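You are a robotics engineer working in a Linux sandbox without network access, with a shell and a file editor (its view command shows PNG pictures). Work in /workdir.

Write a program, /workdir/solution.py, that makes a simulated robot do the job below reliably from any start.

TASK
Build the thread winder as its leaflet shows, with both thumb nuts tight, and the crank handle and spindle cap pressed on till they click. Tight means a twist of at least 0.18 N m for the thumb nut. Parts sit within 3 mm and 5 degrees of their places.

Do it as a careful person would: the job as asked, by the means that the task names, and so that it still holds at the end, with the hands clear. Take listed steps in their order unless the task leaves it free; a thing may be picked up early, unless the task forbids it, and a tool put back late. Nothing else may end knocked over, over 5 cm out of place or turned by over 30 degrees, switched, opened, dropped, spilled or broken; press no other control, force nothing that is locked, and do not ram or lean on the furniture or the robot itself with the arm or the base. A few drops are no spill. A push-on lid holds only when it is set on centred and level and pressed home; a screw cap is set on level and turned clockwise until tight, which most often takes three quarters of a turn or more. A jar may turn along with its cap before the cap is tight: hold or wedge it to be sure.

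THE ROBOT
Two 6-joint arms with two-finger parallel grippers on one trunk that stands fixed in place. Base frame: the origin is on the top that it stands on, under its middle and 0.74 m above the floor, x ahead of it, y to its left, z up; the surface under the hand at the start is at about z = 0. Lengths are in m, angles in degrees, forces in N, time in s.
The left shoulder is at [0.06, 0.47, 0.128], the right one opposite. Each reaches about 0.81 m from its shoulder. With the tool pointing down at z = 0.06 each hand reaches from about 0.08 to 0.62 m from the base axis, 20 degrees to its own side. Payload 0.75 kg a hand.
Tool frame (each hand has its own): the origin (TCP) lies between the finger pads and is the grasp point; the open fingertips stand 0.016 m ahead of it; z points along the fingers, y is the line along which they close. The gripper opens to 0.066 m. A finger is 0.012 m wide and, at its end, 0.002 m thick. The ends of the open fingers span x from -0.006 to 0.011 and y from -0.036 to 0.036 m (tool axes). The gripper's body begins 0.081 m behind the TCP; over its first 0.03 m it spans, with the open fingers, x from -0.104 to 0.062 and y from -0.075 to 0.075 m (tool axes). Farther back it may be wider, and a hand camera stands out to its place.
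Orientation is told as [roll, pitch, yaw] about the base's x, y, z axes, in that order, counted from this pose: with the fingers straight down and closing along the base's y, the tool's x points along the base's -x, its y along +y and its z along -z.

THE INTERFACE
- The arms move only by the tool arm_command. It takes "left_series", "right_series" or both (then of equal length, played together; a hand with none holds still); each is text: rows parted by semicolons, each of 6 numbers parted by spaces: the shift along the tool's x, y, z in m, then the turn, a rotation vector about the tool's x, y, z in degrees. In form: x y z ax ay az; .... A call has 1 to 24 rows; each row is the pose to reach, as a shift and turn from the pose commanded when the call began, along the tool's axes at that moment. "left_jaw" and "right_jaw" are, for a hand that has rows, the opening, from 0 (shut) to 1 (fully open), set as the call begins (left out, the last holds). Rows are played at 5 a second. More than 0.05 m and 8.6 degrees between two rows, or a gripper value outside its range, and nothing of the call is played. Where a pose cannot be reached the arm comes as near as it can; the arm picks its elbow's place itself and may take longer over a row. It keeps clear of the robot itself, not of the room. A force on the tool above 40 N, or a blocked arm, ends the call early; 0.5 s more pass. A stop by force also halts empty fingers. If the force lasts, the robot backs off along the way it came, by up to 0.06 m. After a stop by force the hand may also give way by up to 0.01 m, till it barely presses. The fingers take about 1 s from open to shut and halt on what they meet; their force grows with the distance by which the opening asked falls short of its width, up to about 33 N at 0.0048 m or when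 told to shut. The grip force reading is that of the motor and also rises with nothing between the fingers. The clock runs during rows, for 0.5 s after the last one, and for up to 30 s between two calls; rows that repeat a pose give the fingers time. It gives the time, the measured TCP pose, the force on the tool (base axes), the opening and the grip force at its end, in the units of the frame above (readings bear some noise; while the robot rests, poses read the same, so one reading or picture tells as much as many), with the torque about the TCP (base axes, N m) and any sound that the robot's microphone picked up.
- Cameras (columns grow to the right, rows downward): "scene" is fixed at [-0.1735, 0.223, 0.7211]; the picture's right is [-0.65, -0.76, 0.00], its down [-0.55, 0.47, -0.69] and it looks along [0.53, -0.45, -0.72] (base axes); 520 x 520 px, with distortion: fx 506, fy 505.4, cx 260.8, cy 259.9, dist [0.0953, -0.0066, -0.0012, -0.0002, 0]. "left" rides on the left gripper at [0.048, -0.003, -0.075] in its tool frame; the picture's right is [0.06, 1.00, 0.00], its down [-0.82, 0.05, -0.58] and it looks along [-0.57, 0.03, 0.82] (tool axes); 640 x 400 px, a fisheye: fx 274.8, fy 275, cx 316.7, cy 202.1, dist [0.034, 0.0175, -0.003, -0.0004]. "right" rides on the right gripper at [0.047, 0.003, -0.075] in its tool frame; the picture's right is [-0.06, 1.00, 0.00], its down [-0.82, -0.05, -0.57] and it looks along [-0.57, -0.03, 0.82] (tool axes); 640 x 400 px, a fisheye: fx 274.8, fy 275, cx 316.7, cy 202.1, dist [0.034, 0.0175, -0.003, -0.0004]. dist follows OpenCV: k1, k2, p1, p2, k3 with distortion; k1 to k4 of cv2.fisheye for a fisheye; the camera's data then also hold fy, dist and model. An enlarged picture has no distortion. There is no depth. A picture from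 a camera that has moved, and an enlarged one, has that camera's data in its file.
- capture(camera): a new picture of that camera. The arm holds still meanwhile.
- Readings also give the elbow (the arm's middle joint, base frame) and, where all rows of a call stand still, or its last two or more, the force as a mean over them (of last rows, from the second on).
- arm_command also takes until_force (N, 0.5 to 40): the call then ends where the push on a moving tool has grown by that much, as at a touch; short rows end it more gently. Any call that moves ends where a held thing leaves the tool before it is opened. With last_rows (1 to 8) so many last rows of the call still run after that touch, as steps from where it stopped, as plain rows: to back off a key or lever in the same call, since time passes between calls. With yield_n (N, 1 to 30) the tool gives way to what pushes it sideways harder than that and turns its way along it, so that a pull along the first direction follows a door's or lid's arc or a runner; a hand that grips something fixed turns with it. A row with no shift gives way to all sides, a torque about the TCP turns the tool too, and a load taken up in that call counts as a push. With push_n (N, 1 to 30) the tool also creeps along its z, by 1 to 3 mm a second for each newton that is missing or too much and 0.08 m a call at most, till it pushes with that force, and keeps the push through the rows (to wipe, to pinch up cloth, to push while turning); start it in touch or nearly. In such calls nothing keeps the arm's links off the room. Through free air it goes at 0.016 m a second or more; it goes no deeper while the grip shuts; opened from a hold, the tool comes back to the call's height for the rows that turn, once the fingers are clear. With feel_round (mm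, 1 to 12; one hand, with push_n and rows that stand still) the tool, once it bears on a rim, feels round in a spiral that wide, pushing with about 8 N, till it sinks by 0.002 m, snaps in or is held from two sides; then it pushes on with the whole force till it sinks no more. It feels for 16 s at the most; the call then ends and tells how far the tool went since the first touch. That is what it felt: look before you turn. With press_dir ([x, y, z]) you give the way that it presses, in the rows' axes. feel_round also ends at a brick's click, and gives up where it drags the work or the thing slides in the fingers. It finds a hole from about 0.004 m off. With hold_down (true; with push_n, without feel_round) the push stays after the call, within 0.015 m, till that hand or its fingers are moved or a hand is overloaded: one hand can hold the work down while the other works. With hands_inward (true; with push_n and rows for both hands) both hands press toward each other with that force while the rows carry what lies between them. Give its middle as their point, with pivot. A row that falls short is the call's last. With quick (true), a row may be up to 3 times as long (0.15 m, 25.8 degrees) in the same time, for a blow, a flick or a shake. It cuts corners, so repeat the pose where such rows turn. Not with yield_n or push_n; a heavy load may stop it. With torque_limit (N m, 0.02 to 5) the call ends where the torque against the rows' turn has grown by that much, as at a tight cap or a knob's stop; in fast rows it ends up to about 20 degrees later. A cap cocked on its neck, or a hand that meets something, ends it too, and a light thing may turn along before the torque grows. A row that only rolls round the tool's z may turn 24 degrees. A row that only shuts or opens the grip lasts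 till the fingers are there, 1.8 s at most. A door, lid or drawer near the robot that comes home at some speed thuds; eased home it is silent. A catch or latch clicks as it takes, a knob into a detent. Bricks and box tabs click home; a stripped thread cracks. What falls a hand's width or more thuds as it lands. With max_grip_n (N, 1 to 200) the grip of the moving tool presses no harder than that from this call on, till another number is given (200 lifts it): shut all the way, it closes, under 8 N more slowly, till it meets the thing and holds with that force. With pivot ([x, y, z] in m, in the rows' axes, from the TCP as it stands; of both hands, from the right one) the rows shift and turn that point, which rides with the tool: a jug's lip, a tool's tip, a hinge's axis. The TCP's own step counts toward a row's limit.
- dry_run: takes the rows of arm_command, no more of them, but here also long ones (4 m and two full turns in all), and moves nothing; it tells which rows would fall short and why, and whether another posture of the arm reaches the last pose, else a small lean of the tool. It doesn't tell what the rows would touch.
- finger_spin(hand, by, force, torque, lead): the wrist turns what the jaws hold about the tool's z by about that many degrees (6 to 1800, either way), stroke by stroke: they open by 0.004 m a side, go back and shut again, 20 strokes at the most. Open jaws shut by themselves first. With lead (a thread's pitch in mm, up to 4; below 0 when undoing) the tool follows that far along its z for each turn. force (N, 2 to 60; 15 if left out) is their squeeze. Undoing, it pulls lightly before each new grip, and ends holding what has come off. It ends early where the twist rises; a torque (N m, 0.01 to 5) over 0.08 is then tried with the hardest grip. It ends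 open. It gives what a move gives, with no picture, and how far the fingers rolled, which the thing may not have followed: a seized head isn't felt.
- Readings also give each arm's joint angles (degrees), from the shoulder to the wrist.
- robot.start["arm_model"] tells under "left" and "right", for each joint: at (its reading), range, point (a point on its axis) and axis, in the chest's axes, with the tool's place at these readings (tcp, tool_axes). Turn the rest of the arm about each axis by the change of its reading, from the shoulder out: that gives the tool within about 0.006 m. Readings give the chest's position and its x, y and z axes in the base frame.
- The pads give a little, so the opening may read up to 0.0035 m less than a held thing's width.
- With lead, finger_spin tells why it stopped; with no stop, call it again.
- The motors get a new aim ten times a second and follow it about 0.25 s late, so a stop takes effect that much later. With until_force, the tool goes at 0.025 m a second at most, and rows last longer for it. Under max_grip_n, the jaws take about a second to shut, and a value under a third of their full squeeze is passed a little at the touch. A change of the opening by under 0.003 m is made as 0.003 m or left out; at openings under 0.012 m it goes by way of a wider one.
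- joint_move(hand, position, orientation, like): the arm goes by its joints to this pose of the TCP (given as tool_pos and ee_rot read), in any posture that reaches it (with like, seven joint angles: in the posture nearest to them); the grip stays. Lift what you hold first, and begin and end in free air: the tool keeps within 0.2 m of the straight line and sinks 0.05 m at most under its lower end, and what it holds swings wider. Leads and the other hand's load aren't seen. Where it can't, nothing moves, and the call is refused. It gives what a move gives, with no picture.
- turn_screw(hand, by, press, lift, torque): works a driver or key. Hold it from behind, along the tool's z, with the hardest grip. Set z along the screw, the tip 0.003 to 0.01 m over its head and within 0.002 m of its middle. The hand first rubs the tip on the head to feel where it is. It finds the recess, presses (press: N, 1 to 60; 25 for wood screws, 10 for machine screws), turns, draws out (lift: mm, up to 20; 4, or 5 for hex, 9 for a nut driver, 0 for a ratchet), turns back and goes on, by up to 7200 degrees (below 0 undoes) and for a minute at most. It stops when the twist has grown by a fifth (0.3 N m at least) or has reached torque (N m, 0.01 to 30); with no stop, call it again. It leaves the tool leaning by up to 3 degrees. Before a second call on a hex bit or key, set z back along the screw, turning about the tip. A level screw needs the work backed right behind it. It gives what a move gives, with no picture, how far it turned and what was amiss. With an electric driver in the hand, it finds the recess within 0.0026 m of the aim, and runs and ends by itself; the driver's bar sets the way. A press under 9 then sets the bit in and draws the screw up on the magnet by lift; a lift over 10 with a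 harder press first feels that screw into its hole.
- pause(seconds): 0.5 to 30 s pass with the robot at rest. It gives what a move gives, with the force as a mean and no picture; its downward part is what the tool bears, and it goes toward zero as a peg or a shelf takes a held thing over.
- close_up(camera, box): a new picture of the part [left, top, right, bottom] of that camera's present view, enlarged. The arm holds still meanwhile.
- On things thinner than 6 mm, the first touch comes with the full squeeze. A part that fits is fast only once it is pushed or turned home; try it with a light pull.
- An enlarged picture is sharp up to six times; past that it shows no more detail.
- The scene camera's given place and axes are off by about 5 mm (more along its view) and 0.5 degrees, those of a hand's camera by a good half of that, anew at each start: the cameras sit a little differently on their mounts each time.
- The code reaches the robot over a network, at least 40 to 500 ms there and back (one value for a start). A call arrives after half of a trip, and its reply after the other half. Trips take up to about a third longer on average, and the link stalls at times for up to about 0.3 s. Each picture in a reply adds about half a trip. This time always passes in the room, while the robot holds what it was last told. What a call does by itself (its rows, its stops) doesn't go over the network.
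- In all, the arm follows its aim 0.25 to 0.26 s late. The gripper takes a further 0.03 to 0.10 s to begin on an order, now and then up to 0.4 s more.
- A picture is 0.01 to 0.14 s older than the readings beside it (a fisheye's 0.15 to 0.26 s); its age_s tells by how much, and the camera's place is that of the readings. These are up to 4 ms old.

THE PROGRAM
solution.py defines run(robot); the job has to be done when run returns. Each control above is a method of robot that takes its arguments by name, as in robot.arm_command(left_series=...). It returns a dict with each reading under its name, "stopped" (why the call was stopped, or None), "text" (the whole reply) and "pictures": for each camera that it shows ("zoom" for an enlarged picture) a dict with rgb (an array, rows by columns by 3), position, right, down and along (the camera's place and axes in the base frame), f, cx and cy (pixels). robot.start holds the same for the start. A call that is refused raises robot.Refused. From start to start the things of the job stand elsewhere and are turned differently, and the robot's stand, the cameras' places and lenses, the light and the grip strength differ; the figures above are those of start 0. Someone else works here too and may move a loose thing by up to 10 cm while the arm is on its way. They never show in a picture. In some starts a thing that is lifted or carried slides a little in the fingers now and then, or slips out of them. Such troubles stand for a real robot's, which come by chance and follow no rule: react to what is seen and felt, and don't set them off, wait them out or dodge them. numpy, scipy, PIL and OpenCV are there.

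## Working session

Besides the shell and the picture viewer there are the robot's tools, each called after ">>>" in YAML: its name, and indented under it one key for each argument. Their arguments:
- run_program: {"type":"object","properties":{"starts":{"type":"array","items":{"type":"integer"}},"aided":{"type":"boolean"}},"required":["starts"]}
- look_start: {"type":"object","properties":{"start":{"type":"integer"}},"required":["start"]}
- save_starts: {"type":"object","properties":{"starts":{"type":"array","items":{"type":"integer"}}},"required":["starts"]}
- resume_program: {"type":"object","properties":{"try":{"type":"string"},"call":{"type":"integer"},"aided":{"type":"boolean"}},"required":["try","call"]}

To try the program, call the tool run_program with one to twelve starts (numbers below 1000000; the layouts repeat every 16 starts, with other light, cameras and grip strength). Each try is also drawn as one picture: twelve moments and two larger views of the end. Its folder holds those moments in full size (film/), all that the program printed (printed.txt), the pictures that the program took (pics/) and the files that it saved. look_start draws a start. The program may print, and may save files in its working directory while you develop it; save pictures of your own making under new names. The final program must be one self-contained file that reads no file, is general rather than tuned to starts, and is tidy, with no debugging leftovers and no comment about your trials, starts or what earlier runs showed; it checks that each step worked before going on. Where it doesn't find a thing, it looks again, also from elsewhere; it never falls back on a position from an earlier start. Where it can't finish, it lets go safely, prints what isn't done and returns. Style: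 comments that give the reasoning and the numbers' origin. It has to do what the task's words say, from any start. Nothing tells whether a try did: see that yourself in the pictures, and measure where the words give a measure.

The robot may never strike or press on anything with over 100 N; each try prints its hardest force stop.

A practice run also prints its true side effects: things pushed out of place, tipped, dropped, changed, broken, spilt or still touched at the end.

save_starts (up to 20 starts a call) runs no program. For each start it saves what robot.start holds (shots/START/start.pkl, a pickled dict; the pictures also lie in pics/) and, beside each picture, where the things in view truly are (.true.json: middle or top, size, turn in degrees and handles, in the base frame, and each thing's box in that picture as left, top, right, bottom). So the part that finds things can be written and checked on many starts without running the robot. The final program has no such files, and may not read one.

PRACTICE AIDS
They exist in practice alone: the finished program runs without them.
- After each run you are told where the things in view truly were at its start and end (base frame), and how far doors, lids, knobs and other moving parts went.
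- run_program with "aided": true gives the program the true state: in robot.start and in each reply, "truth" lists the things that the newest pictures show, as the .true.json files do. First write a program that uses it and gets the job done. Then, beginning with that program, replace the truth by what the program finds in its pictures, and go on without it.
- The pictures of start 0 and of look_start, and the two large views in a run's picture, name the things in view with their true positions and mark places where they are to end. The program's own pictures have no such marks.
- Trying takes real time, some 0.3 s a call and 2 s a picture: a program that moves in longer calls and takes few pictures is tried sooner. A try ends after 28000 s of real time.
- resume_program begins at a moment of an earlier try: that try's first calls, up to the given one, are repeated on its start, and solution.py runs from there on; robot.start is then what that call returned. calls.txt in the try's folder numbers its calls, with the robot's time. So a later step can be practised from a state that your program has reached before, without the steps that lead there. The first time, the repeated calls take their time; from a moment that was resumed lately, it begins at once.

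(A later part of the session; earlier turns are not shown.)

```bash
cd /workdir && cat src/c_vision.py src/d_finder.py
```

```text
# ---------------------------------------------------------------- fitting shapes to pictures

class View:
    """A picture (the fisheye's own or an enlarged, undistorted part) and the pose of its camera."""

    def __init__(self, picture):
        self.rgb = picture["rgb"]
        self.fisheye = picture["dist"] if picture.get("model") == "fisheye" else None
        self.focal = np.array([picture["f"], picture.get("fy", picture["f"])])
        # Laid over an enlarged picture, the fisheye's own lies 0.37 pixels up and to the left.
        self.centre = np.array([picture["cx"], picture["cy"]]) - (0 if self.fisheye is None else 0.37)
        self.size = np.array(self.rgb.shape[1::-1])
        axes = nearest_rotation(np.c_[picture["right"], picture["down"], picture["along"]])
        self.pose = frame(axes, 1000 * np.array(picture["position"]))
        self.cache = {}

    def pixels(self, points):
        """Where points in the camera's frame show."""
        if self.fisheye is None:
            return points[..., :2] / np.maximum(points[..., 2:], 1) * self.focal + self.centre
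        radius = np.hypot(points[..., 0], points[..., 1]) + 1e-9
        angle = np.arctan2(radius, points[..., 2])
        bent = angle * np.polyval([*self.fisheye[::-1], 1], angle * angle)
        return points[..., :2] * (bent / radius)[..., None] * self.focal + self.centre

    def project(self, points):
        return self.pixels(apply(inv(self.pose), points))

    def shows(self, pixels):
        inside = ((pixels > 3) & (pixels < self.size - 4)).all(-1)
        if self.fisheye is not None:  # the picture is black outside the lens's circle
            inside &= np.linalg.norm((pixels - self.centre) / self.focal, axis=-1) < 1.1
        return inside

    def smooth(self, sigma):
        """The square root evens out the contrast of dark and bright edges."""
        if sigma not in self.cache:
            self.cache[sigma] = cv2.GaussianBlur(22 * np.sqrt(self.rgb.astype(np.float32) + 12), (0, 0), sigma)
        return self.cache[sigma]

    def grain(self, sigma):
        """Direction (as a doubled angle) and presence of edges, spread over sigma pixels."""
        if ("grain", sigma) not in self.cache:
            image = self.smooth(0.8 if sigma < 2 else 1.2)
            gx, gy = cv2.Sobel(image, -1, 1, 0, scale=1 / 8), cv2.Sobel(image, -1, 0, 1, scale=1 / 8)
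            xx, yy, xy = [np.einsum("ijk,ijk->ij", a, b) for a, b in ((gx, gx), (gy, gy), (gx, gy))]
            field = np.dstack([xx - yy, 2 * xy, xx + yy]) / (xx + yy + 30)[..., None]
            self.cache["grain", sigma] = cv2.GaussianBlur(field, (0, 0), sigma) * sigma ** 0.7
        return self.cache["grain", sigma]


def sample(image, pixels):
    return cv2.remap(image, pixels.astype(np.float32), None, cv2.INTER_LINEAR, borderMode=cv2.BORDER_REPLICATE)


def outline(view, shape, pose, others):
    """The shape's visible edge points, with their pixels and their normals in the picture."""
    back, seen = inv(pose), inv(view.pose) @ pose
    points, tangents = shape.edges(apply(back, view.pose[:3, 3]), [moved(s, back) for s in others])
    ahead = apply(seen, points)
    pixels = view.pixels(ahead)
    along = unit(view.pixels(apply(seen, points + 0.1 * tangents)) - pixels)
    keep = view.shows(pixels) & (ahead[:, 2] > 5)
    return points[keep], pixels[keep], np.c_[along[keep, 1], -along[keep, 0]]


def sensitivity(view, pose, points, normals):
    """How far each edge point moves across its edge for a small twist of the shape."""
    seen = inv(view.pose) @ pose
    pixels = view.pixels(apply(seen, points))
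    steps = [0.01 * axis for axis in np.eye(3)] + [1e-4 * np.cross(axis, points) for axis in np.eye(3)]
    shifts = [((view.pixels(apply(seen, points + step)) - pixels) * normals).sum(1) for step in steps]
    return np.transpose(shifts) / np.repeat([0.01, 1e-4], 3)


def nearest_edges(view, pixels, normals, reach):
    """Offset and clearness (0 to 1) of the best edge within reach of each point, along its normal."""
    offsets = np.arange(-reach - 1, reach + 1.01, 0.5)
    probes = pixels[:, None] + offsets[:, None] * normals[:, None]
    along = np.c_[-normals[:, 1], normals[:, 0]][:, None]
    profile = sum(sample(view.smooth(0.7), probes + k * along) for k in (-1.2, 0, 1.2)) / 3
    slope = np.linalg.norm(profile[:, 2:] - profile[:, :-2], axis=-1)
    before, here, after = slope[:, :-2], slope[:, 1:-1], slope[:, 2:]
    clear = np.where((here >= before) & (here > after) & (here > 2), here / (here + 8), 0)
    best = np.arange(len(pixels)), (clear * np.exp(-2 * (offsets[2:-2] / reach) ** 2)).argmax(1)
    bend = np.minimum(before[best] - 2 * here[best] + after[best], -1e-6)
    return np.where(clear[best] > 0, offsets[2:-2][best[1]] + (before[best] - after[best]) / bend / 4, 0), clear[best]


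class Fit:
    """A pose, the share of the expected edges that was found there, and how well they fix it."""

    def __init__(self, pose, share=0.0, information=np.zeros((6, 6)), count=0):
        self.pose, self.share, self.information, self.count = pose, share, information, count


def spread(shift, tilt=0.0, yaw=0.0, height=None):
    """Standard deviations for a pose, from mm and degrees."""
    return np.maximum([shift, shift, shift if height is None else height, tilt * DEG, tilt * DEG, yaw * DEG], 1e-5)


def refine(shape, pose, views, doubt, others=(), prior=None, reaches=(6, 4, 2.5, 2)):
    """Robust least squares of the distances to the nearest edges, with the prior pose as a soft tie."""
    prior = pose if prior is None else prior
    for reach in reaches:
        rows = []
        for view in views:
            points, pixels, normals = outline(view, shape, pose, others)
            if len(points):
                rows.append(np.c_[sensitivity(view, pose, points, normals),
                                  np.transpose(nearest_edges(view, pixels, normals, reach))])
        if not rows:
            return Fit(pose)
        rows = np.concatenate(rows)
        moves, offsets, clear = rows[:, :6], rows[:, 6], rows[:, 7]
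        pull, step = untwist(inv(prior) @ pose) / doubt ** 2, np.zeros(6)
        for _ in range(5):
            weights = clear / (1 + (4 * (offsets - moves @ step) / reach) ** 2) / (reach / 2) ** 2
            information = moves.T @ (moves * weights[:, None])
            step = np.linalg.solve(information + np.diag(doubt ** -2), moves.T @ (weights * offsets) - pull)
        pose = pose @ twist(step)
    return Fit(pose, np.mean((abs(offsets - moves @ step) < 0.8) & (clear > 0.25)), information, len(rows))


def search(shape, pose, views, doubt, others=(), seed=0):
    """A random search, from blurred to sharp, for the pose whose edges lie best on the pictures'."""
    random = np.random.default_rng(seed)
    seen, speed = [], np.full(6, 1e-9)
    for view in views:
        points, _, normals = outline(view, shape, pose, others)
        some = random.permutation(len(points))[:200]
        if len(some) > 8:
            n = normals[some]
            seen.append((view, points[some], np.c_[n[:, 0] ** 2 - n[:, 1] ** 2, 2 * n.prod(1), np.full(len(n), 0.3)]))
            speed = np.maximum(speed, np.sqrt((sensitivity(view, pose, points[some], n) ** 2).mean(0)))
    if not seen:
        return pose
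    trials = np.r_[np.zeros((1, 6)), random.normal(size=(1200, 6)) * doubt]
    for blur in [b for b in (12, 6, 3) if b < norm(speed * doubt) / 3] + [1.5]:
        for narrowing in (0.8, 0.4):
            turns, scores = Rotation.from_rotvec(trials[:, 3:]).as_matrix(), 0
            for view, points, wanted in seen:
                there = inv(view.pose) @ pose
                ahead = points @ (there[:3, :3] @ turns).transpose(0, 2, 1) + apply(there, trials[:, :3])[:, None]
                scores = scores + np.einsum("ijk,jk->i", sample(view.grain(blur), view.pixels(ahead)), wanted)
            best = trials[np.argsort(-scores * np.exp(-0.02 * ((trials / doubt) ** 2).sum(1)))[:30]]
            step = np.minimum(blur * narrowing / speed, 0.4 * doubt)
            trials = np.r_[best, np.repeat(best, 12, 0) + random.normal(size=(360, 6)) * step]
    return pose @ twist(best[0])


def locate(shape, pose, views, doubt, others=(), enough=0.7, tries=2):
    """The best fit near the pose; further searches only while too few of the edges match."""
    best = Fit(pose)
    for seed in range(tries):
        fit = refine(shape, search(shape, pose, views, doubt, others, seed), views, doubt, others, pose)
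        best = max(best, fit, key=lambda f: f.share)
        if best.share >= enough:
            break
    return best


# ---------------------------------------------------------------- finding things

CELL = 2.0  # of the top view in which colour patches are sought
TABLE = np.dstack(np.meshgrid(np.arange(-20, 640, CELL), np.arange(-720, 260, CELL), indexing="ij"))


def colours(view):
    """Masks by colour, from the logarithms of red and blue over green.

    The wood has about (0.2, -0.3), grey things (0, 0); the light shifts these by up to 0.1.
    """
    if "colours" not in view.cache:
        light = np.log(cv2.GaussianBlur(view.rgb.astype(np.float32), (0, 0), 0.7) + 8)
        red, blue, bright = light[..., 0] - light[..., 1], light[..., 2] - light[..., 1], light.mean(2)
        wood = (red > 0.05) & (red < 0.4) & (blue < -0.13) & (blue > -0.5)
        level, warmth = [np.median(x[wood]) if wood.any() else usual for x, usual in ((bright, 5), (red - blue, 0.5))]
        grey = (red > -0.17) & (red < 0.25) & (red - blue < warmth - 0.27)
        view.cache["colours"] = {
            "blue": (red < -0.12) & (blue > 0.02), "red": (red > 0.5) & (blue > -0.2),
            "green": (red < -0.35) & (blue < -0.2), "yellow": (blue < -0.52) & (red < 0.38) & (red > -0.1),
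            "pale": grey & (bright > level - 0.15), "black": (red - blue < warmth - 0.2) & (bright < level - 0.4)}
    return view.cache["colours"]


def top_view(view, colour, height, others):
    """The plane at that height from above: 1 where it has the colour, -1 where not, 0 where unseen."""
    if "free" not in view.cache:
        view.cache["free"] = np.ones(view.rgb.shape[:2], np.float32)
        coarse = np.dstack(np.meshgrid(*[np.arange(0, n, 4) + 1.5 for n in view.size])).reshape(-1, 2)
        rays = unit(np.c_[(coarse - view.centre) / view.focal, np.ones(len(coarse))])
        far = apply(view.pose, 150 * rays)
        free = ~np.any([hidden(far, view.pose[:3, 3], solid, 1.0) for solid in others], axis=0)
        view.cache["free"] = cv2.resize(free.reshape(view.size[1] // 4, -1).astype(np.float32), tuple(view.size))
    pixels = view.project(np.dstack([TABLE, np.full(TABLE.shape[:2], height)]))
    return sample((2 * colours(view)[colour] - 1).astype(np.float32) * view.cache["free"], pixels) * view.shows(pixels)


def patches(kind, view, fingers, least=0.45):
    """Poses where the view shows a patch like the kind's top face, with another colour round it; best first."""
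    colour, height, length, width = kind.patch
    plane = top_view(view, colour, height + kind.lies, fingers)
    extent = int((np.hypot(length, width) + 10) / CELL)
    grid = CELL * np.dstack(np.meshgrid(*[np.arange(-extent, extent + 1)] * 2, indexing="ij"))
    yaws = np.arange(0, 2 * np.pi if width == 0 else np.pi, min(0.12, 7 / length)) if length else [0.0]
    if width == 0:  # the leaflet faces the robot, so its foot runs across
        yaws = np.pi / 2 + np.arange(-0.5, 0.5, 0.025)
    scores = []
    for yaw in yaws:
        along, aside = np.moveaxis(grid @ rot([0, 0, yaw])[:2, :2], 2, 0)
        out = np.maximum(abs(along) - length, abs(aside) - width) if length else np.hypot(along, aside) - width
        face, rim = out < -0.5, (out > 2) & (out < 8)
        if width == 0:
            face, rim = [(abs(along) < length) & (abs(aside - middle) < 5) for middle in (-5, 7)]
        scores.append(cv2.filter2D(plane, -1, (face / face.sum() - rim / rim.sum()) / 2, borderType=cv2.BORDER_CONSTANT))
    turn, score = np.argmax(scores, axis=0), np.max(scores, axis=0)
    peaks = np.argwhere((score > least) & (score == cv2.dilate(score, np.ones((9, 9)))))
    found = [(score[i, j], flat(*TABLE[i, j], kind.lies, yaws[turn[i, j]] - (np.pi / 2 if width == 0 else 0)))
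             for i, j in peaks]
    return sorted(found, key=lambda f: -f[0])


def identify(kind, pose, views, others, shift=2.5, tilt=0.3):
    """Fits the kind near a patch; the patch tells nothing of a turn, or only of half a turn."""
    long = kind.patch[2] > 0
    if long:
        turns, yaw = [0] if kind.name == "leaflet" else [0, np.pi], 3
    else:
        count = int(np.ceil(kind.period / (45 * DEG))) or 1
        turns, yaw = np.arange(count) * kind.period / count, kind.period / count / DEG / 2
    doubt = spread(2 * shift if long else shift, tilt, yaw, 0.6 * shift)
    fits = [locate(kind.shape, pose @ flat(yaw=turn), views, doubt, others, tries=1 + long) for turn in turns]
    return max(fits, key=lambda fit: fit.share)
```

```bash
cd /workdir && cat src/e_arm.py src/f_hand.py
```

```text
# ---------------------------------------------------------------- the arm

JOINTS = [0, 1, 3, 4, 5, 6]  # the third of the seven readings is no joint


class Kinematics:
    """The arm's joints as the start's model gives them."""

    def __init__(self, start, side):
        model, chest = start["arm_model"][side], 1000 * np.array(start["chest position"])
        self.zero = DEG * np.array(model["at"])[JOINTS]
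        self.limits = DEG * np.array(model["range"])[JOINTS].T
        self.axes = unit(np.array(model["axis"])[JOINTS])
        self.points = 1000 * np.array(model["point"])[JOINTS] + chest
        self.tool = frame(nearest_rotation(np.transpose(model["tool_axes"])), 1000 * np.array(model["tcp"]) + chest)

    def forward(self, joints):
        """The tool's pose and its Jacobian."""
        turn, shift, axes, points = np.eye(3), np.zeros(3), [], []
        for axis, point, angle in zip(self.axes, self.points, joints - self.zero):
            axes.append(turn @ axis)
            points.append(turn @ point + shift)
            turn = turn @ rot(axis * angle)
            shift = points[-1] - turn @ point
        pose = frame(turn, shift) @ self.tool
        return pose, np.c_[np.cross(axes, pose[:3, 3] - points), axes].T

    def solve(self, goal, joints):
        """The joint angles near the given ones that reach the goal, or None."""
        for _ in range(30):
            pose, jacobian = self.forward(joints)
            error = np.r_[goal[:3, 3] - pose[:3, 3], rotvec(goal[:3, :3] @ pose[:3, :3].T)]
            if norm(error[:3]) < 0.002 and norm(error[3:]) < 1e-5:
                return joints
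            step = np.linalg.solve(jacobian, error)
            joints = joints + step / max(1, abs(step).max() / 0.4)
        return None


class Calibration:
    """Joint offsets and the camera's mount, fitted so that all views of the base agree.

    The readings are off by degrees, but nearly all of that is one fixed offset in each joint.
    """

    def __init__(self, kinematics, mount):
        self.kinematics, self.offsets = kinematics, np.zeros(6)
        self.mount = self.finger_mount = mount
        self.bases, self.sightings = [], []

    def add(self, joints, camera, fit):
        """Takes in the base as fitted from this camera pose."""
        seen = inv(fit.pose) @ camera
        # Neighbouring edge points err alike, hence the factor; 0.3 mm and 0.08 degrees is the arm's play.
        lever = carried(fit.pose, camera)
        doubt = 8 * lever @ np.linalg.inv(fit.information + np.diag(spread(30, 10, 10) ** -2)) @ lever.T
        weight = np.linalg.inv(doubt + np.diag(spread(0.3, 0.08, 0.08) ** 2))
        self.sightings.append((joints, seen, weight, len(self.bases) - 1))
        for _ in range(4):
            self.improve()

    def improve(self):
        # Ties to what is known beforehand: small offsets, the mount as seen at the fingers, and
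        # a base that lies flat on the table.
        doubts = np.concatenate([np.full(6, 3 * DEG), spread(0.5, 0.3, 0.3)] + [spread(1e3, 0.05, 1e3, 0.5)] * len(self.bases))
        known = [self.offsets, untwist(inv(self.finger_mount) @ self.mount)]
        known += [untwist(inv(flat(b[0, 3], b[1, 3], 0, yaw_of(b))) @ b) for b in self.bases]
        normal, pull = np.diag(doubts ** -2), -np.concatenate(known) / doubts ** 2
        for joints, seen, weight, index in self.sightings:
            tool, jacobian = self.kinematics.forward(joints + self.offsets)
            camera, base = tool @ self.mount, self.bases[index]
            error = untwist(inv(camera) @ base @ seen)
            effect = np.zeros((6, len(doubts)))
            effect[:, :6] = carried(frame(at=tool[:3, 3]), camera) @ jacobian
            effect[:, 6:12] = np.eye(6)
            effect[:, 12 + 6 * index:18 + 6 * index] = -carried(base, camera)
            trust = weight / (1 + error @ weight @ error / 20)
            normal += effect.T @ trust @ effect
            pull += effect.T @ trust @ error
        step = np.linalg.solve(normal, pull).reshape(-1, 6)
        self.offsets = self.offsets + step[0]
        self.mount = self.mount @ twist(step[1])
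        self.bases = [base @ twist(change) for base, change in zip(self.bases, step[2:])]


def carried(source, target):
    """Turns a small twist of one frame into that of another frame which is fixed to it."""
    between = inv(target) @ source
    matrix = np.kron(np.eye(2), between[:3, :3])
    matrix[:3, 3:] = np.cross(between[:3, 3], between[:3, :3].T).T
    return matrix


class Hand:
    """The right arm, steered joint by joint, and its camera.

    A joint rests anywhere within the slack of its friction around its aim plus a sag. So each move
    aims past the goal by that slack, and its last row goes back to the middle, where nothing creeps.
    Slack and sag begin at their usual values and are learnt from where the joints come to rest.
    """

    STIFFNESS = 1000 * np.array([70, 115, 130, 70, 30, 30])  # N mm a radian, from pressing on the table

    def __init__(self, robot):
        self.robot, self.kinematics = robot, Kinematics(robot.start, "right")
        self.sag = DEG * np.array([0, 0.7, 0.5, 0, 0, 0])
        self.slack = DEG * np.array([0.3, 0.5, 0.4, 0.17, 0.15, 0.2])
        self.take(robot.start)
        self.aim, self.aim_known = self.read - self.sag, False
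        self.lens = View(robot.start["pictures"]["right"])
        self.calibration = Calibration(self.kinematics, inv(self.kinematics.forward(self.read)[0]) @ self.lens.pose)

    def take(self, reply):
        """The tool's pose is read more finely than the joints are, so they are worked back from it."""
        axes = Rotation.from_euler("xyz", reply["right_ee_rot"], degrees=True).as_matrix() @ DOWN
        rough = DEG * np.array(reply["right_joint angles"])[JOINTS]
        fine = self.kinematics.solve(frame(axes, 1000 * np.array(reply["right_tool_pos"])), rough)
        self.read = rough if fine is None else fine
        self.reply, self.gap = reply, 1000 * reply["right_finger_gap"]
        return reply

    @property
    def joints(self):
        return self.read + self.calibration.offsets

    @property
    def pose(self):
        return self.kinematics.forward(self.joints)[0]

    def reach(self, goal, near=None):
        """Joint angles for the pose, or None; a nearly straight elbow would not follow well."""
        if near is None:
            dx, dy, _ = apply(goal, (0, 0, -200)) - self.kinematics.points[0]
            bearing = np.arctan2(dy, dx)
            near = np.array([bearing, 0.5, 1.1, 0, 1.6, wrap(bearing - yaw_of(goal @ frame(DOWN)))])
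        joints = self.kinematics.solve(goal, near)
        if joints is None:
            return None
        low, high = self.kinematics.limits + DEG * np.array([[3, 3, 8, 3, 3, 3], [-3, -3, -3, -3, -8, -3]])
        read = joints - self.calibration.offsets
        return joints if (read > low).all() and (read < high).all() and joints[2] > low[2] else None

    def play(self, aims, pace=40, **options):
        """Plays joint aims as rows, with more rows between them where a step would be too long."""
        forward, rows, last = self.kinematics.forward, [], self.aim
        for aim in aims:
            speeds = np.array([forward(joints)[1] @ (aim - last) for joints in np.linspace(last, aim, 5)])
            count = int(np.linalg.norm(speeds.reshape(-1, 2, 3) / [[pace], [7.4 * DEG]], axis=2).max()) + 1
            rows += list(np.linspace(last, aim, count + 1)[1:])
            last = aim
        for part in np.array_split(rows, (len(rows) + 23) // 24):
            back = inv(forward(self.aim)[0])
            steps = [untwist(back @ forward(aim)[0]) / np.repeat([1000, DEG], 3) for aim in part]
            self.take(self.robot.arm_command(right_series="; ".join(" ".join(f"{v:.6f}" for v in s) for s in steps), **options))
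            self.aim = part[-1]
            log("      play", len(part), "t", self.reply["time_s"], "F", self.reply["right_contact_force"], "gap %.1f" % self.gap, "off", (self.read - self.aim - self.sag) / DEG, self.reply["stopped"] or "", *extra(self.reply))  # dev
            if self.reply["stopped"] or "out of reach" in self.reply["text"]:
                self.aim, self.aim_known = self.read - self.sag, False
                return False
        return True

    def swing(self, pose):
        """Goes by the joints to a pose as it is read; the aim is then known for certain."""
        angles = Rotation.from_matrix(pose[:3, :3] @ DOWN).as_euler("xyz", degrees=True)
        self.take(self.robot.joint_move(hand="right", position=list(pose[:3, 3] / 1000), orientation=list(angles)))
        aim = self.kinematics.solve(pose, self.read)
        self.aim, self.aim_known = self.read - self.sag if aim is None else aim, True

    def follow(self, path, learn=True, **options):
        """Moves through the joint angles of the path."""
        aims, last = [], self.joints
        for joints in path:
            way = np.sign(joints - last) * (abs(joints - last) > 0.06 * DEG)
            middle = joints - self.calibration.offsets - self.sag
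            aims.append(middle + way * self.slack)
            last = joints
        done = self.play(aims + [aims[-1], middle], **options)
        miss = path[-1] - self.joints
        if done and learn and abs(miss).max() < 2 * DEG:
            self.sag -= 0.3 * miss * abs(way)
            self.slack = np.clip(self.slack + 0.05 * way * miss, 0.05 * DEG, 0.9 * DEG)
        return done

    def line(self, goal, step=12, **options):
        """Moves the tool straight to the pose."""
        start, path = self.pose, [self.joints]
        change = untwist(inv(start) @ goal)
        for share in np.linspace(0, 1, int(max(norm(change[:3]) / step, norm(change[3:]) / (7 * DEG))) + 2)[1:]:
            path.append(self.kinematics.solve(start @ twist(share * change), path[-1]))
            if path[-1] is None:
                raise Trouble("a pose on the way is out of reach")
        return self.follow(path[1:], **options)

    def error(self, goal, points):
        """How far the worst of these points of the tool is from its place; height counts a third."""
        return np.linalg.norm((apply(self.pose, points) - apply(goal, points)) * (1, 1, 1 / 3), axis=1).max()

    def settle(self, goal, points, within, tries=5, learn=True):
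        self.line(goal, learn=learn)
        trace = [self.error(goal, points)]  # dev
        for _ in range(tries):
            if self.error(goal, points) < within:
                break
            self.line(goal)
            trace.append(self.error(goal, points))  # dev
        log("    settle", np.array(trace), "sag", self.sag / DEG, "slack", self.slack / DEG)  # dev
        return self.error(goal, points)

    def press(self, goal, force):
        """Aims at the pose with a downward force on top; aiming deeper instead would push sideways too."""
        joints = self.kinematics.solve(goal, self.joints)
        aim = joints - self.calibration.offsets - self.sag - force * self.kinematics.forward(joints)[1][2] / self.STIFFNESS
        return self.play([aim, aim], pace=3)

    def jaws(self, gap, **options):
        self.play([self.aim], right_jaw=min(gap / 66, 1), **options)
        return self.gap

    def rest(self):
        self.take(self.robot.pause(seconds=0.5))

    def fingers(self):
        return [moved(solid, self.pose) for solid in finger_shape(self.gap).solids]

    def box(self, points, least=50):
        """A square part of the camera's picture that holds the points, or None."""
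        self.lens.pose = self.pose @ self.calibration.mount
        pixels = self.lens.project(np.asarray(points))
        half = np.clip(np.ptp(pixels, axis=0).max() / 2 + 8, least, 180)
        middle = np.clip((pixels.min(0) + pixels.max(0)) / 2, np.array([60, 0]) + half, np.array([580, 400]) - half)
        return [int(v) for v in np.r_[middle - half, middle + half]]

    def look(self, *boxes):
        """Enlarged pictures (the whole one for None); taken again if a joint slipped meanwhile."""
        for _ in range(3):
            before = self.pose
            views = [View(self.robot.close_up(camera="right", box=box)["pictures"]["zoom"] if box else
                          self.robot.capture(camera="right")["pictures"]["right"]) for box in boxes]
            self.rest()
            if self.error(before, [(0, 0, 60)]) < 0.5:
                break
            log("    look again", self.error(before, [(0, 0, 60)]))  # dev
        for view in views:
            view.pose = self.pose @ self.calibration.mount
        return views
```

```bash
cd /workdir && cat src/g_plan.py src/h_build.py
```

```text
# ---------------------------------------------------------------- planning

PAD = 4.5  # the middle of the pads lies this far off the tool's axis, toward the camera
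BODY = [corners((-104, 62), (-75, 75), (-81, -111)),  # as the robot's data give it
        corners((30, 68), (-22, 22), (-62, -100)),  # the camera
        corners((-55, 55), (-55, 55), (-111, -245))]  # the wrist


class Room:
    """Tells how far the gripper, and what it holds, stay from the things, the table and the robot itself.

    The robot's own limits are from dry runs: the first joint stops at 76.7 degrees, the fingers are
    kept out of a rounded square about the arm's foot, and the camera's mast stands at the origin.
    """

    MAST = np.array([(0, 0, z, 50) for z in range(0, 400, 15)])

    def __init__(self, hand, things, gap, load=()):
        self.hand, self.bulk = hand, np.concatenate([thing.bulk() for thing in things] + [self.MAST])
        solids = finger_shape(gap).solids + [hull(box) for box in BODY] + list(load)
        self.planes, self.starts = np.concatenate(solids), np.cumsum([0] + [len(solid) for solid in solids[:-1]])
        self.fingers = np.concatenate([corners((0.5 - 0.363 * back, 10.5 + 0.25 * back), np.array([-1, 1]) * (gap / 2 + 2 + 0.47 * back),
                                               [16 - back]) for back in range(0, 76, 15)])

    def at(self, joints, floor=-np.inf):
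        """What lies wholly under the floor does not count."""
        kinematics, read = self.hand.kinematics, joints - self.hand.calibration.offsets
        tool = kinematics.forward(joints)[0]
        near = (self.bulk[:, 2] > floor) & (np.hypot(*(self.bulk[:, :2] - tool[:2, 3]).T) < 260)
        points = apply(inv(tool), self.bulk[near, :3])
        distances = np.maximum.reduceat(points @ self.planes[:, :3].T + self.planes[:, 3], self.starts, axis=1)
        x, y, z = abs(apply(kinematics.forward(read)[0], self.fingers) - kinematics.points[0] * (1, 1, 0)).T
        return min((distances.min(1) - self.bulk[near, 3]).min(initial=99), apply(tool, np.concatenate(BODY))[:, 2].min(),
                   np.max([x, y, (x + y) / 1.52, z + 10], axis=0).min() - 104, 400 * (76.3 * DEG - read[0]))


def lifted(pose, by):
    return flat(z=by) @ pose


def backed(tool, by):
    return tool @ flat(z=-by)


def grasp(kind, yaw, pitch, higher=0.0):
    """The tool's pose on the part; a positive pitch leans the body toward the camera's side."""
    axes = rot([0, 0, yaw]) @ rot([0, -pitch, 0]) @ DOWN
    tips = kind.tips + higher
    depth = np.clip((kind.height - tips) / 2, 3, 8)
    tool = frame(axes, -axes @ (PAD, 0, 16 - depth))
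    return lifted(tool, tips - apply(tool, [(0, 0, 16), (11, 0, 16)])[:, 2].min())


def raised(hand, joints, level):
    """The same pose at that height, drawn in toward the shoulder as far as the reach asks."""
    pose = hand.kinematics.forward(joints)[0]
    inward = np.r_[unit((hand.kinematics.points[0] - pose[:3, 3])[:2]), 0]
    for shift in range(0, 240, 12):
        found = hand.reach(frame(at=shift * inward + UP * max(level - pose[2, 3], 0)) @ pose, joints)
        if found is not None:
            return found
    return joints


def between(a, b, step=2.5 * DEG):
    """Joint angles from a to b; the wrist's joints swing things less than the arm's do."""
    return np.linspace(a, b, int(abs((b - a) * (1, 1, 1, 0.4, 0.4, 0.4)).max() / step) + 2)[1:]


def route(hand, room, goal):
    """Up, across and down to the goal's joint angles, no higher than it takes to pass with room to spare."""
    start, ways = hand.joints, []
    low = min(hand.kinematics.forward(joints)[0][2, 3] for joints in (start, goal))
    ends = room.at(start), room.at(goal)
    for rise in (0, 20, 45, 75, 110, 150):
        way = [start, raised(hand, start, low + rise), raised(hand, goal, low + rise), goal]
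        steps = np.concatenate([between(a, b) for a, b in zip(way[:-1], way[1:])])
        places = np.array([hand.kinematics.forward(joints)[0][:3, 3] for joints in (start, *steps, goal)])
        # 18 mm are wanted on the way, and less only close to an end that has less itself.
        wanted = np.min([0.8 * end + 0.15 * np.linalg.norm(places[1:-1] - place, axis=1)
                         for end, place in zip(ends, places[[0, -1]])], axis=0)
        ways.append((min(np.array([room.at(joints) for joints in steps]) - np.minimum(wanted, 18)), way))
        if ways[-1][0] >= 0:
            break
    spare, way = max(ways, key=lambda w: w[0])
    log("    route rise", rise, "spare %.1f" % spare, "ends", np.array(ends))  # dev
    return way[1:]


# ---------------------------------------------------------------- the job

class Place:
    """Where a part goes: on which host, where its underside ends and first meets the pin, and at what turn."""

    def __init__(self, name, host, xy, seat, entry, yaw=None, snug=None):
        self.kind, self.host, self.xy, self.seat, self.entry = KINDS[name], host, xy, seat, entry
        self.snug = snug or entry
        self.yaw = None if yaw is None else yaw * DEG


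def on_pin(name, seat, yaw=None, pin=None):
    x, y, _, tip = PINS[pin or name]
    return Place(name, "base", (x, y), seat, tip, yaw)


# The leaflet's steps. The gears' turns put a tooth of the white gear into a gap on either side.
PLACES = [on_pin("red gear", 17.8, 7.5), on_pin("green gear", 17.8, 15), on_pin("white gear", 17.8, 0),
          on_pin("sleeve", 16, pin="stud A"), on_pin("sleeve", 16, pin="stud B"),
          Place("bridge", "base", (-39.55, 0.35), 33.1, 116.8, 0, snug=58.8),
          on_pin("thumb nut", 40.9, pin="stud A"), on_pin("thumb nut", 40.9, pin="stud B"),
          Place("core", "green gear", (0, 0), 26, 99), Place("crank", "red gear", (0, 0), 41, 52, 0),
          Place("cap", "green gear", (0, 0), 88, 99),
          on_pin("tension disc", 16), on_pin("tension disc", 25), on_pin("thread guide", 16, 0), on_pin("spool", 16)]

NUDGES = [(0, 0, 0), (0, 0, 0), (1, 0, 1), (-1, 0, -1), (0, 1, 1), (0, -1, -1)]
WHOLE = [140, 10, 500, 370]  # the part of the picture that the fingers and the lens's rim leave free


class Builder:
    def __init__(self, robot):
        self.robot, self.hand = robot, Hand(robot)
        self.things, self.held, self.grip = [], None, None

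    def named(self, name):
        return [thing for thing in self.things if thing.kind.name == name]

    @property
    def base(self):
        return self.named("base")[0]

    def others(self, thing):
        return [other for other in self.things if other is not thing and other is not self.held]

    def screens(self, thing, views):
        """The solids that may stand between the camera and the thing."""
        eye, solids = views[0].pose[:3, 3], self.hand.fingers()
        points = thing.bulk()[::3, :3]
        for other in self.things:
            if other is not thing:
                solids += [solid for solid in other.solids() if hidden(points, eye, solid, 6).any()]
        return solids

    def fit(self, thing, views, doubt, enough=0.7, tries=2):
        screens = self.screens(thing, views)
        fit = locate(thing.kind.shape, thing.pose, views, doubt, screens, enough, tries)
        log("    fit", thing.kind.name, "share %.2f n %d" % (fit.share, fit.count), "moved", vec(inv(thing.pose) @ fit.pose), "sd", np.sqrt(np.diag(np.linalg.inv(fit.information / 8 + np.diag(doubt ** -2)))) / np.repeat([1, DEG], 3))  # dev
        snap(thing.kind.name, views, [(thing.kind.shape, fit.pose, screens)])  # dev
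        return fit

    def shift_base(self, pose):
        change = pose @ inv(self.base.pose)
        for thing in self.things:
            if thing.fitted:
                thing.pose = change @ thing.pose

    def load(self):
        return [moved(solid, self.grip) for solid in self.held.kind.shape.solids] if self.held else []

    def room(self, gap):
        return Room(self.hand, self.others(None), gap, self.load())

    def travel(self, goal, gap=None):
        """Takes the tool to the pose, over whatever is in the way."""
        hand = self.hand
        joints = hand.reach(goal)
        if joints is None:
            raise Trouble("a pose is out of reach")
        if not hand.aim_known:
            hand.swing(hand.kinematics.forward(hand.read - hand.sag)[0])
        way = route(hand, self.room(max(hand.gap, gap or 0)), joints)
        # The arm trails its aim; a corner that is given twice is not cut.
        if not hand.follow([way[0], way[0], way[1], way[1], way[2]], **({"right_jaw": gap / 66} if gap else {})):
            raise Trouble("the arm was stopped on its way")

    # ---- taking a part

    def ease(self, room, floor, tool, *aways):
        """The room that the gripper has on its straight ways in and out, up to the 14 mm that are plenty."""
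        joints = self.hand.reach(tool)
        outside = [None if joints is None else self.hand.reach(away, joints) for away in aways]
        if any(end is None for end in outside):
            return -99
        spare = min(14, room.at(joints, floor), *[room.at(step, floor) for end in outside for step in np.linspace(end, joints, 3, False)])
        return spare - 0.3 * abs(joints[5]) - 0.1 * max(0, abs(joints[5]) / DEG - 150) - 0.1 * max(0, 35 - joints[2] / DEG)

    def seat(self, place, yaw):
        """The part's pose in its place; the yaw counts from the base's x."""
        host = self.named(place.host)[0].pose
        return host @ flat(*place.xy, place.seat, yaw - yaw_of(inv(self.base.pose) @ host))

    def choose(self, thing, place):
        """The grasp, and the part's turn in its place, that leave the most room at both ends."""
        kind, others = thing.kind, self.others(thing)
        taking, leaving = Room(self.hand, others, self.opening(kind)), Room(self.hand, others, kind.width + 8)
        turns = np.arange(0, 2 * np.pi, kind.across or 15 * DEG)
        ends = turns if place.yaw is None else place.yaw + np.arange(0, 2 * np.pi, kind.period)
        best = (-50, None, None)
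        for pitch in (0, 8, -8, 15, -15, 22, -22, 30, 38, 45):
            cost, known = 0.25 * abs(pitch), {}
            if best[0] > 13 - cost:
                break
            for turn in turns:
                tool = grasp(kind, turn, pitch * DEG)
                source = thing.pose @ tool
                first = self.ease(taking, thing.pose[2, 3] + kind.tips - 1, source, backed(source, self.hover(kind)))
                for end in ends if first - cost > best[0] - 1 else ():
                    key = round(wrap(turn + end) / (5 * DEG))
                    if key not in known:
                        seat = self.seat(place, end)
                        known[key] = self.ease(leaving, seat[2, 3] + kind.tips - 1, seat @ tool, backed(seat @ tool, self.hover(kind)),
                                               lifted(seat @ tool, place.entry - place.seat + 14))
                    score = min(first, known[key]) + 0.05 * (first + known[key] - 28) - cost
                    if score > best[0]:
                        best = (score, tool, end)
                        note = (pitch, turn / DEG, end / DEG, first, known[key])  # dev
        if best[1] is None:
            raise Trouble(f"the {kind.name} is out of reach")
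        log("  choose", kind.name, "score %.1f" % best[0], "pitch,turn,end,src,dst", np.array(note), "at", thing.pose[:3, 3])  # dev
        return best[1:]

    @staticmethod
    def opening(kind):
        return min(kind.width + 18, 66)

    @staticmethod
    def hover(kind):
        return max(45, kind.height - kind.tips + 15)

    def pick(self, thing, place):
        hand, kind = self.hand, thing.kind
        tool, end = self.choose(thing, place)
        self.travel(backed(thing.pose @ tool, self.hover(kind)), self.opening(kind))
        views = hand.look(hand.box(thing.bulk()[:, :3], 70))
        fit = self.fit(thing, views, spread(4, 0.5, 3 if kind.period else 0, 2))
        if fit.share < 0.5:
            raise Trouble(f"the {kind.name} is not where it was")
        thing.pose = fit.pose
        goal = thing.pose @ tool
        hand.line(backed(goal, self.hover(kind)))
        hand.settle(goal, [(0, 0, 10)], 0.9)
        hand.jaws(0)
        log("  gripped", hand.gap, hand.reply["right_grasp_force"])  # dev
        if abs(hand.gap - kind.width + 1.5) > 3:
            raise Trouble(f"the fingers missed the {kind.name}")
        self.held, self.grip = thing, inv(hand.pose) @ thing.pose
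        self.grip[1, 3] = 0 if kind.name != "crank" else self.grip[1, 3]
        away = hand.reach(lifted(hand.pose, 20), hand.joints)
        hand.line(backed(hand.pose, 25) if away is None else lifted(hand.pose, 20))
        return end

    # ---- setting it in its place

    def vantage(self, above, host, entry):
        """A free pose near the one above the place, from which the host's edges fix its entry best."""
        hand, room = self.hand, self.room(self.hand.gap)
        start, choices = hand.reach(above), [(9.0, above)]
        if start is None:
            raise Trouble("the place is out of reach")
        axes = rot([0, 0, yaw_of(above @ frame(DOWN))])
        own = finger_shape(hand.gap).solids + self.load()
        around = [solid for thing in self.others(host) if thing.fitted for solid in thing.solids()]
        lever, least = carried(host.pose, entry), min(10, room.at(start) - 1)
        for shift in corners((0, 14, 28, 45), (0, -25, 25), (0, 22, 50)):
            pose = frame(at=axes @ shift) @ above
            joints = hand.reach(pose, start)
            if joints is None or min(room.at(step) for step in np.linspace(joints, start, 3, False)) < least:
                continue
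            hand.lens.pose = pose @ hand.calibration.mount
            points, _, normals = outline(hand.lens, host.kind.shape, host.pose, [moved(solid, pose) for solid in own] + around)
            moves = sensitivity(hand.lens, host.pose, points, normals)
            doubt = lever @ np.linalg.inv(moves.T @ moves / 12 + np.diag(spread(2, 0.5, 1, 1.5) ** -2)) @ lever.T
            # The readings drift by about 0.4 mm over 100 mm of the way back.
            choices.append((np.sqrt(doubt[0, 0] + doubt[1, 1]) + 0.004 * norm(shift), pose))
            if choices[-1][0] == min(c[0] for c in choices): note = shift  # dev
        log("    vantage", len(choices), "cost %.2f" % min(c[0] for c in choices), note)  # dev
        return min(choices, key=lambda choice: choice[0])[1]

    def sight(self, place, end):
        """Measures the part in the fingers and its place, from a little beside that."""
        hand, thing, host = self.hand, self.held, self.named(place.host)[0]
        entry = lifted(self.seat(place, end), place.entry - place.seat)
        self.travel(self.vantage(lifted(entry, 14) @ inv(self.grip), host, entry))
        thing.pose = hand.pose @ self.grip
        views = hand.look(None, hand.box(np.r_[thing.bulk()[:, :3], [entry[:3, 3]]]))
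        thing.pose = hand.pose @ self.grip
        fit = self.fit(thing, views[1:], spread(1, 1.5, 3 if thing.kind.period else 0, 0.8))
        thing.pose, self.grip = fit.pose, inv(hand.pose) @ fit.pose
        self.shift_base(self.fit(self.base, views, spread(2, 0.3, 0.7, 1.5)).pose)
        if host is not self.base:
            host.pose = self.fit(host, views, spread(0.3, 0.7, 2, 0.2)).pose

    def insert(self, place, end, until=-2.0):
        """Lowers the part in short steps; where it is held up, it is lifted a little and tried a bit aside.

        Every move lands about 0.6 mm off and the pins' chamfers catch 1.5 mm, so now and then one misses.
        """
        hand, kind = self.hand, self.held.kind
        seat, long = self.seat(place, end), kind.name == "bridge"
        points = apply(self.grip, [(-100, 0, 0), (100, 0, 0)] if long else [(0, 0, 0)])
        turn = 0.4 * DEG if long else 3 * DEG if kind.name == "white gear" else 0
        top = height = place.snug - place.seat
        hand.line(lifted(seat, place.entry - place.seat + 12) @ inv(self.grip))
        for x, y, yaw in NUDGES:
            def goal(level):
                return seat @ flat(x, y, level, yaw * turn) @ inv(self.grip)

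            free, height = height >= top - 1, height + 3
            hand.settle(goal(height), points, 0.55, 5 if free else 0, free)
            while True:
                height = max(height - 4.5, until)
                hand.line(goal(height), learn=False)
                now = (inv(seat) @ hand.pose @ self.grip)[:3, 3]
                log("    down %.1f" % height, vec(inv(seat) @ hand.pose @ self.grip))  # dev
                if now[2] > until + 4.5 and (now[2] > height + 3.8 or now[2] > top - 1 and np.hypot(*(now[:2] - (x, y))) > 2.2):
                    break
                if height == until:
                    return True
            height = now[2]
        hand.line(goal(place.entry - place.seat + 12))
        return False

    def release(self):
        hand, thing = self.hand, self.held
        thing.pose, thing.fitted, self.held = hand.pose @ self.grip, True, None
        hand.jaws(min(thing.kind.width + 10, 66))
        hand.line(backed(hand.pose, self.hover(thing.kind)))

    def verify(self, thing, place, end):
        views = self.hand.look(None, self.hand.box(thing.bulk()[:, :3], 70))
        self.shift_base(self.fit(self.base, views, spread(2, 0.3, 0.7, 1.5)).pose)
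        thing.pose = self.seat(place, end)
        thing.pose = self.fit(thing, views[1:], spread(0.5, 1, 3 if thing.kind.period else 0, 2)).pose

    def mount(self, place):
        thing = min((t for t in self.named(place.kind.name) if not t.fitted), key=lambda t: t.pose[0, 3])
        end = self.pick(thing, place)
        for _ in range(3):
            self.sight(place, end)
            if self.insert(place, end):
                break
        else:
            raise Trouble(f"the {place.kind.name} does not go on")
        self.release()
        self.verify(thing, place, end)

    # ---- getting ready

    def swing(self, x, y, z, pitch=0, yaw=0):
        self.hand.swing(frame(rot([0, 0, yaw * DEG]) @ rot([0, pitch * DEG, 0]) @ DOWN, (x, y, z)))
        self.hand.rest()

    def calibrate(self):
        hand, calibration, base = self.hand, self.hand.calibration, self.base
        x, y = base.pose[:2, 3]
        for count, pose in enumerate(((x + 20, y, 270, 15), (x - 20, y, 150), (x, y + 50, 150, 0, -90), (x, y - 50, 150, 0, 90),
                                      (x, y + 60, 150, 20, -60), (x + 20, y - 200, 270, 15))):
            self.swing(*pose)
            if count == 0:
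                view = hand.look([190, 90, 450, 350])[0]
                view.pose = calibration.mount
                fit = locate(finger_shape(hand.gap), np.eye(4), [view], spread(2.5, 1, 1))
                calibration.mount = calibration.finger_mount = inv(fit.pose) @ calibration.mount
                calibration.bases.append(base.pose)
            views = hand.look(None)
            fit = locate(base.kind.shape, base.pose, views, spread(6, 2, 2) if count else spread(20, 3, 4), hand.fingers(), tries=4)
            log("  calib", count, "share %.2f" % fit.share, vec(inv(base.pose) @ fit.pose))  # dev
            calibration.add(hand.read, views[0].pose, fit)
            base.pose = calibration.bases[-1]
        log("  offsets", calibration.offsets / DEG, "mount", vec(inv(calibration.finger_mount) @ calibration.mount))  # dev
```

```bash
cd /workdir; cat dev/common.py dev/devtools.py dev/r1.py dev/r2.py dev/load.py build.py show.sh mont.py
```

```text
def save(b,robot,k):
    b.robot=b.hand.robot=None;reply=b.hand.reply;b.hand.reply=None
    st=dict(things=[(t.kind.name,t.pose,t.fitted) for t in b.things],hand={k:v for k,v in b.hand.__dict__.items() if k in('sag','slack','aim','aim_known')},cal={k:v for k,v in b.hand.calibration.__dict__.items() if k!='kinematics'},start=b.start0,n=robot.n,k=k)
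    pickle.dump(st,open('state%d.pkl'%k,'wb'));b.robot=b.hand.robot=robot;b.hand.reply=reply
    log('=== step',k,'call',robot.n,'t',reply['time_s'],'cpu %.0f'%time.process_time())
def fresh(robot):
    robot=Counter(robot);b=Builder(robot);b.start0=robot.start
    robot.joint_move(hand='left',position=[0.2,0.4,0.28],orientation=[0,0,0])
    truth=true_things(robot.start['truth']);b.things=[Thing(KINDS[n],T) for n,T in truth]+[Thing(KINDS['leaflet'],flat(500,-210))];b.base.fitted=True
    b.calibrate();G=b.base.pose@inv(truth[0][1]);log('base vs truth',vec(inv(truth[0][1])@b.base.pose))
    for t in b.things[1:]: t.pose=G@t.pose
    return robot,b,0
def resumed(robot,path):
    st=pickle.load(open(path,'rb'));now=robot.start;robot=Counter(robot,st['n']);robot.start=st['start'];b=Builder(robot);b.start0=st['start']
    b.hand.take(now);b.hand.__dict__.update(st['hand']);b.hand.calibration.__dict__.update(st['cal'])
    for n,T,f in st['things']: t=Thing(KINDS[n],T);t.fitted=f;b.things.append(t)
    return robot,b,st['k']
# development helpers that the built development program gets in front
import sys,pickle,time,os
sys.path.insert(0,'/workdir')
import numpy as np, cv2
np.set_printoptions(suppress=True,linewidth=220,precision=2)
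_LOG=open('log.txt','a');_N=[0]
def log(*a): print(*a,file=_LOG,flush=True)
def vec(T): return untwist(T)*[1,1,1,1/DEG,1/DEG,1/DEG]
def snap(tag,views,items):
    _N[0]+=1;os.makedirs('fits',exist_ok=True)
    for i,view in enumerate(views):
        img=np.ascontiguousarray(view.rgb.copy())
        for it in items:
            P,uv,n=outline(view,it[0],it[1],it[2] if len(it)>2 else ())
            if len(P)==0: continue
            d,c=nearest_edges(view,uv,n,2)
            for u,dd,cc in zip(uv,d,c):
                cv2.circle(img,tuple(int(v) for v in u*16),12,(0,255,0) if abs(dd)<0.8 and cc>0.25 else (255,0,255),-1,cv2.LINE_AA,4)
        cv2.imwrite('fits/%03d_%d_%s.png'%(_N[0],i,tag.replace(' ','_')),img[...,::-1])
    log('    snap',_N[0],tag)
NAMES={'winder base':'base','large red gear':'red gear','white gear':'white gear','green spindle gear':'green gear','bridge plate':'bridge','spacer sleeve':'sleeve','empty yellow core':'core','thread guide':'thread guide','tension disc':'tension disc','teal thread spool':'spool','thumb nut':'thumb nut','crank handle':'crank','spindle cap':'cap'}
def true_things(truth):
    out=[]
    for t in truth:
        if t['name'] not in NAMES: continue
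        k=NAMES[t['name']];T=flat(t['centre'][0]*1000,t['centre'][1]*1000,t['foot_top_z'][0]*1000,t['yaw']*DEG)
        if k=='white gear': T=T@flat(yaw=11.25*DEG)
        if k=='crank': T=T@flat(18.6)
        out.append((k,T))
    return out
class Counter:
    """wraps the robot to count its calls"""
    def __init__(s,robot,n=0): s.__dict__.update(robot=robot,n=n,start=robot.start,Refused=robot.Refused)
    def __getattr__(s,name):
        f=getattr(s.robot,name)
        def call(**k):
            r=f(**k);s.n+=1;return r
        return call
def extra(reply): return [l for l in reply['text'].split('\n') if not l.startswith(('time_s','left_','right_','chest','right joints allow'))]
def run(robot):
    import traceback
    robot,b,k0=resumed(robot,RESUME) if RESUME else fresh(robot)
    try:
        for k in range(k0,LAST):
            save(b,robot,k)
            b.mount(PLACES[k])
        save(b,robot,LAST)
    except Exception: log(traceback.format_exc());print('failed',traceback.format_exc()[-200:])
RESUME='/workdir/runs/022_start0/state1.pkl';LAST=6
def run(robot):
    robot,b,k=resumed(robot,'/workdir/runs/023_start0/state6.pkl');h=b.hand;place=PLACES[6]
    thing=min(b.named('thumb nut'),key=lambda t:t.pose[0,3]);end=b.pick(thing,place);b.sight(place,end)
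    seat=b.seat(place,end);goal=lambda z:seat@flat(z=z)@inv(b.grip);where=lambda:vec(inv(seat)@h.pose@b.grip)
    h.line(goal(24));h.settle(goal(14.3),apply(b.grip,[(0,0,0)]),0.45)
    for z in (11,9,7,5):
        h.line(goal(z),learn=False);log('down',z,where())
    snap('nut',h.look(h.box(thing.bulk()[:,:3],80)),[])
    log('CALL',robot.n)
    r=h.take(robot.finger_spin(hand='right',by=360,force=15,torque=0.25,lead=1.0));log(r['text']);log(where())
    snap('nut',h.look(h.box(thing.bulk()[:,:3],80)),[])
    r=h.take(robot.finger_spin(hand='right',by=1800,force=15,torque=0.25,lead=1.0));log(*extra(r),r['time_s']);log(where())
    snap('nut',h.look(h.box(thing.bulk()[:,:3],80)),[])
# dev helper: executes the source parts into the caller's namespace
import glob,pickle,sys,time,json
sys.path.insert(0,'/workdir')
for _f in sorted(glob.glob('/workdir/src/[a-z]_*.py')): exec(compile(open(_f).read(),_f,'exec'))
from mont import mont
def log(*a): print(*a)
def snap(*a): pass
np.set_printoptions(suppress=True,linewidth=200,precision=2)
def draw(view,items,scale=1):
    img=cv2.resize(view.rgb,None,fx=scale,fy=scale,interpolation=cv2.INTER_CUBIC)
    for it in items:
        P,uv,n=outline(view,it[0],it[1],it[2] if len(it)>2 else ())
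        if len(P)==0: continue
        d,c=nearest_edges(view,uv,n,2)
        for u,dd,cc in zip(uv,d,c):
            cv2.circle(img,tuple(int(v) for v in ((u+0.5)*scale-0.5)*16),12,(0,255,0) if abs(dd)<0.8 and cc>0.25 else (255,0,255),-1,cv2.LINE_AA,4)
    return img
NAMES={'winder base':'base','large red gear':'red gear','white gear':'white gear','green spindle gear':'green gear','bridge plate':'bridge','spacer sleeve':'sleeve','empty yellow core':'core','thread guide':'thread guide','tension disc':'tension disc','teal thread spool':'spool','thumb nut':'thumb nut','crank handle':'crank','spindle cap':'cap'}
def true_things(truth):
    out=[]
    for t in truth:
        if t['name'] not in NAMES: continue
        k=NAMES[t['name']];T=flat(t['centre'][0]*1000,t['centre'][1]*1000,t['foot_top_z'][0]*1000,t['yaw']*DEG)
        if k=='crank': T=T@flat(18.6)
        out.append((k,T))
    return out
def vec(T): return untwist(T)*[1,1,1,1/DEG,1/DEG,1/DEG]
"""python3 build.py [dev FILE]: joins src/ into solution.py; without 'dev' the lines marked '# dev' are left out."""
import glob,sys
dev=len(sys.argv)>1
text=''.join(open(f).read() for f in sorted(glob.glob('/workdir/src/[a-z]_*.py')))
if dev: text=open('/workdir/dev/devtools.py').read()+text+open('/workdir/dev/common.py').read()+(open(sys.argv[2]).read() if len(sys.argv)>2 else '')
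else: text=''.join(l for l in text.splitlines(True) if not l.rstrip().endswith('# dev')).rstrip()+'\n'
open('/workdir/solution.py','w').write(text);compile(text,'solution.py','exec')
#!/bin/bash
# show.sh [dir] : the log without the single plays
d=${1:-$(ls -d /workdir/runs/* | tail -1)}; echo $d; grep -v "^      play.*\] *$" $d/log.txt | grep -v "^    snap" | sed 's/ sag \[.*//; s/\] sd \[/] sd[/; s/  */ /g' | cut -c1-${2:-170}
import sys
from PIL import Image, ImageDraw
def mont(files,out,cols=3,scale=1.0,label=True):
    ims=[Image.open(f).convert('RGB') if isinstance(f,str) else Image.fromarray(f) for f in files]
    ims=[i.resize((int(i.width*scale),int(i.height*scale)),Image.LANCZOS) for i in ims]
    w=max(i.width for i in ims);h=max(i.height for i in ims)
    rows=(len(ims)+cols-1)//cols
    W=Image.new('RGB',(w*cols,h*rows))
    for k,i in enumerate(ims):
        if label and isinstance(files[k],str): ImageDraw.Draw(i).text((3,3),files[k].split('/')[-1],fill=(255,0,255))
        W.paste(i,(w*(k%cols),h*(k//cols)))
    W.save(out)
if __name__=='__main__':
    mont(sys.argv[4:],sys.argv[1],int(sys.argv[2]),float(sys.argv[3]))
```

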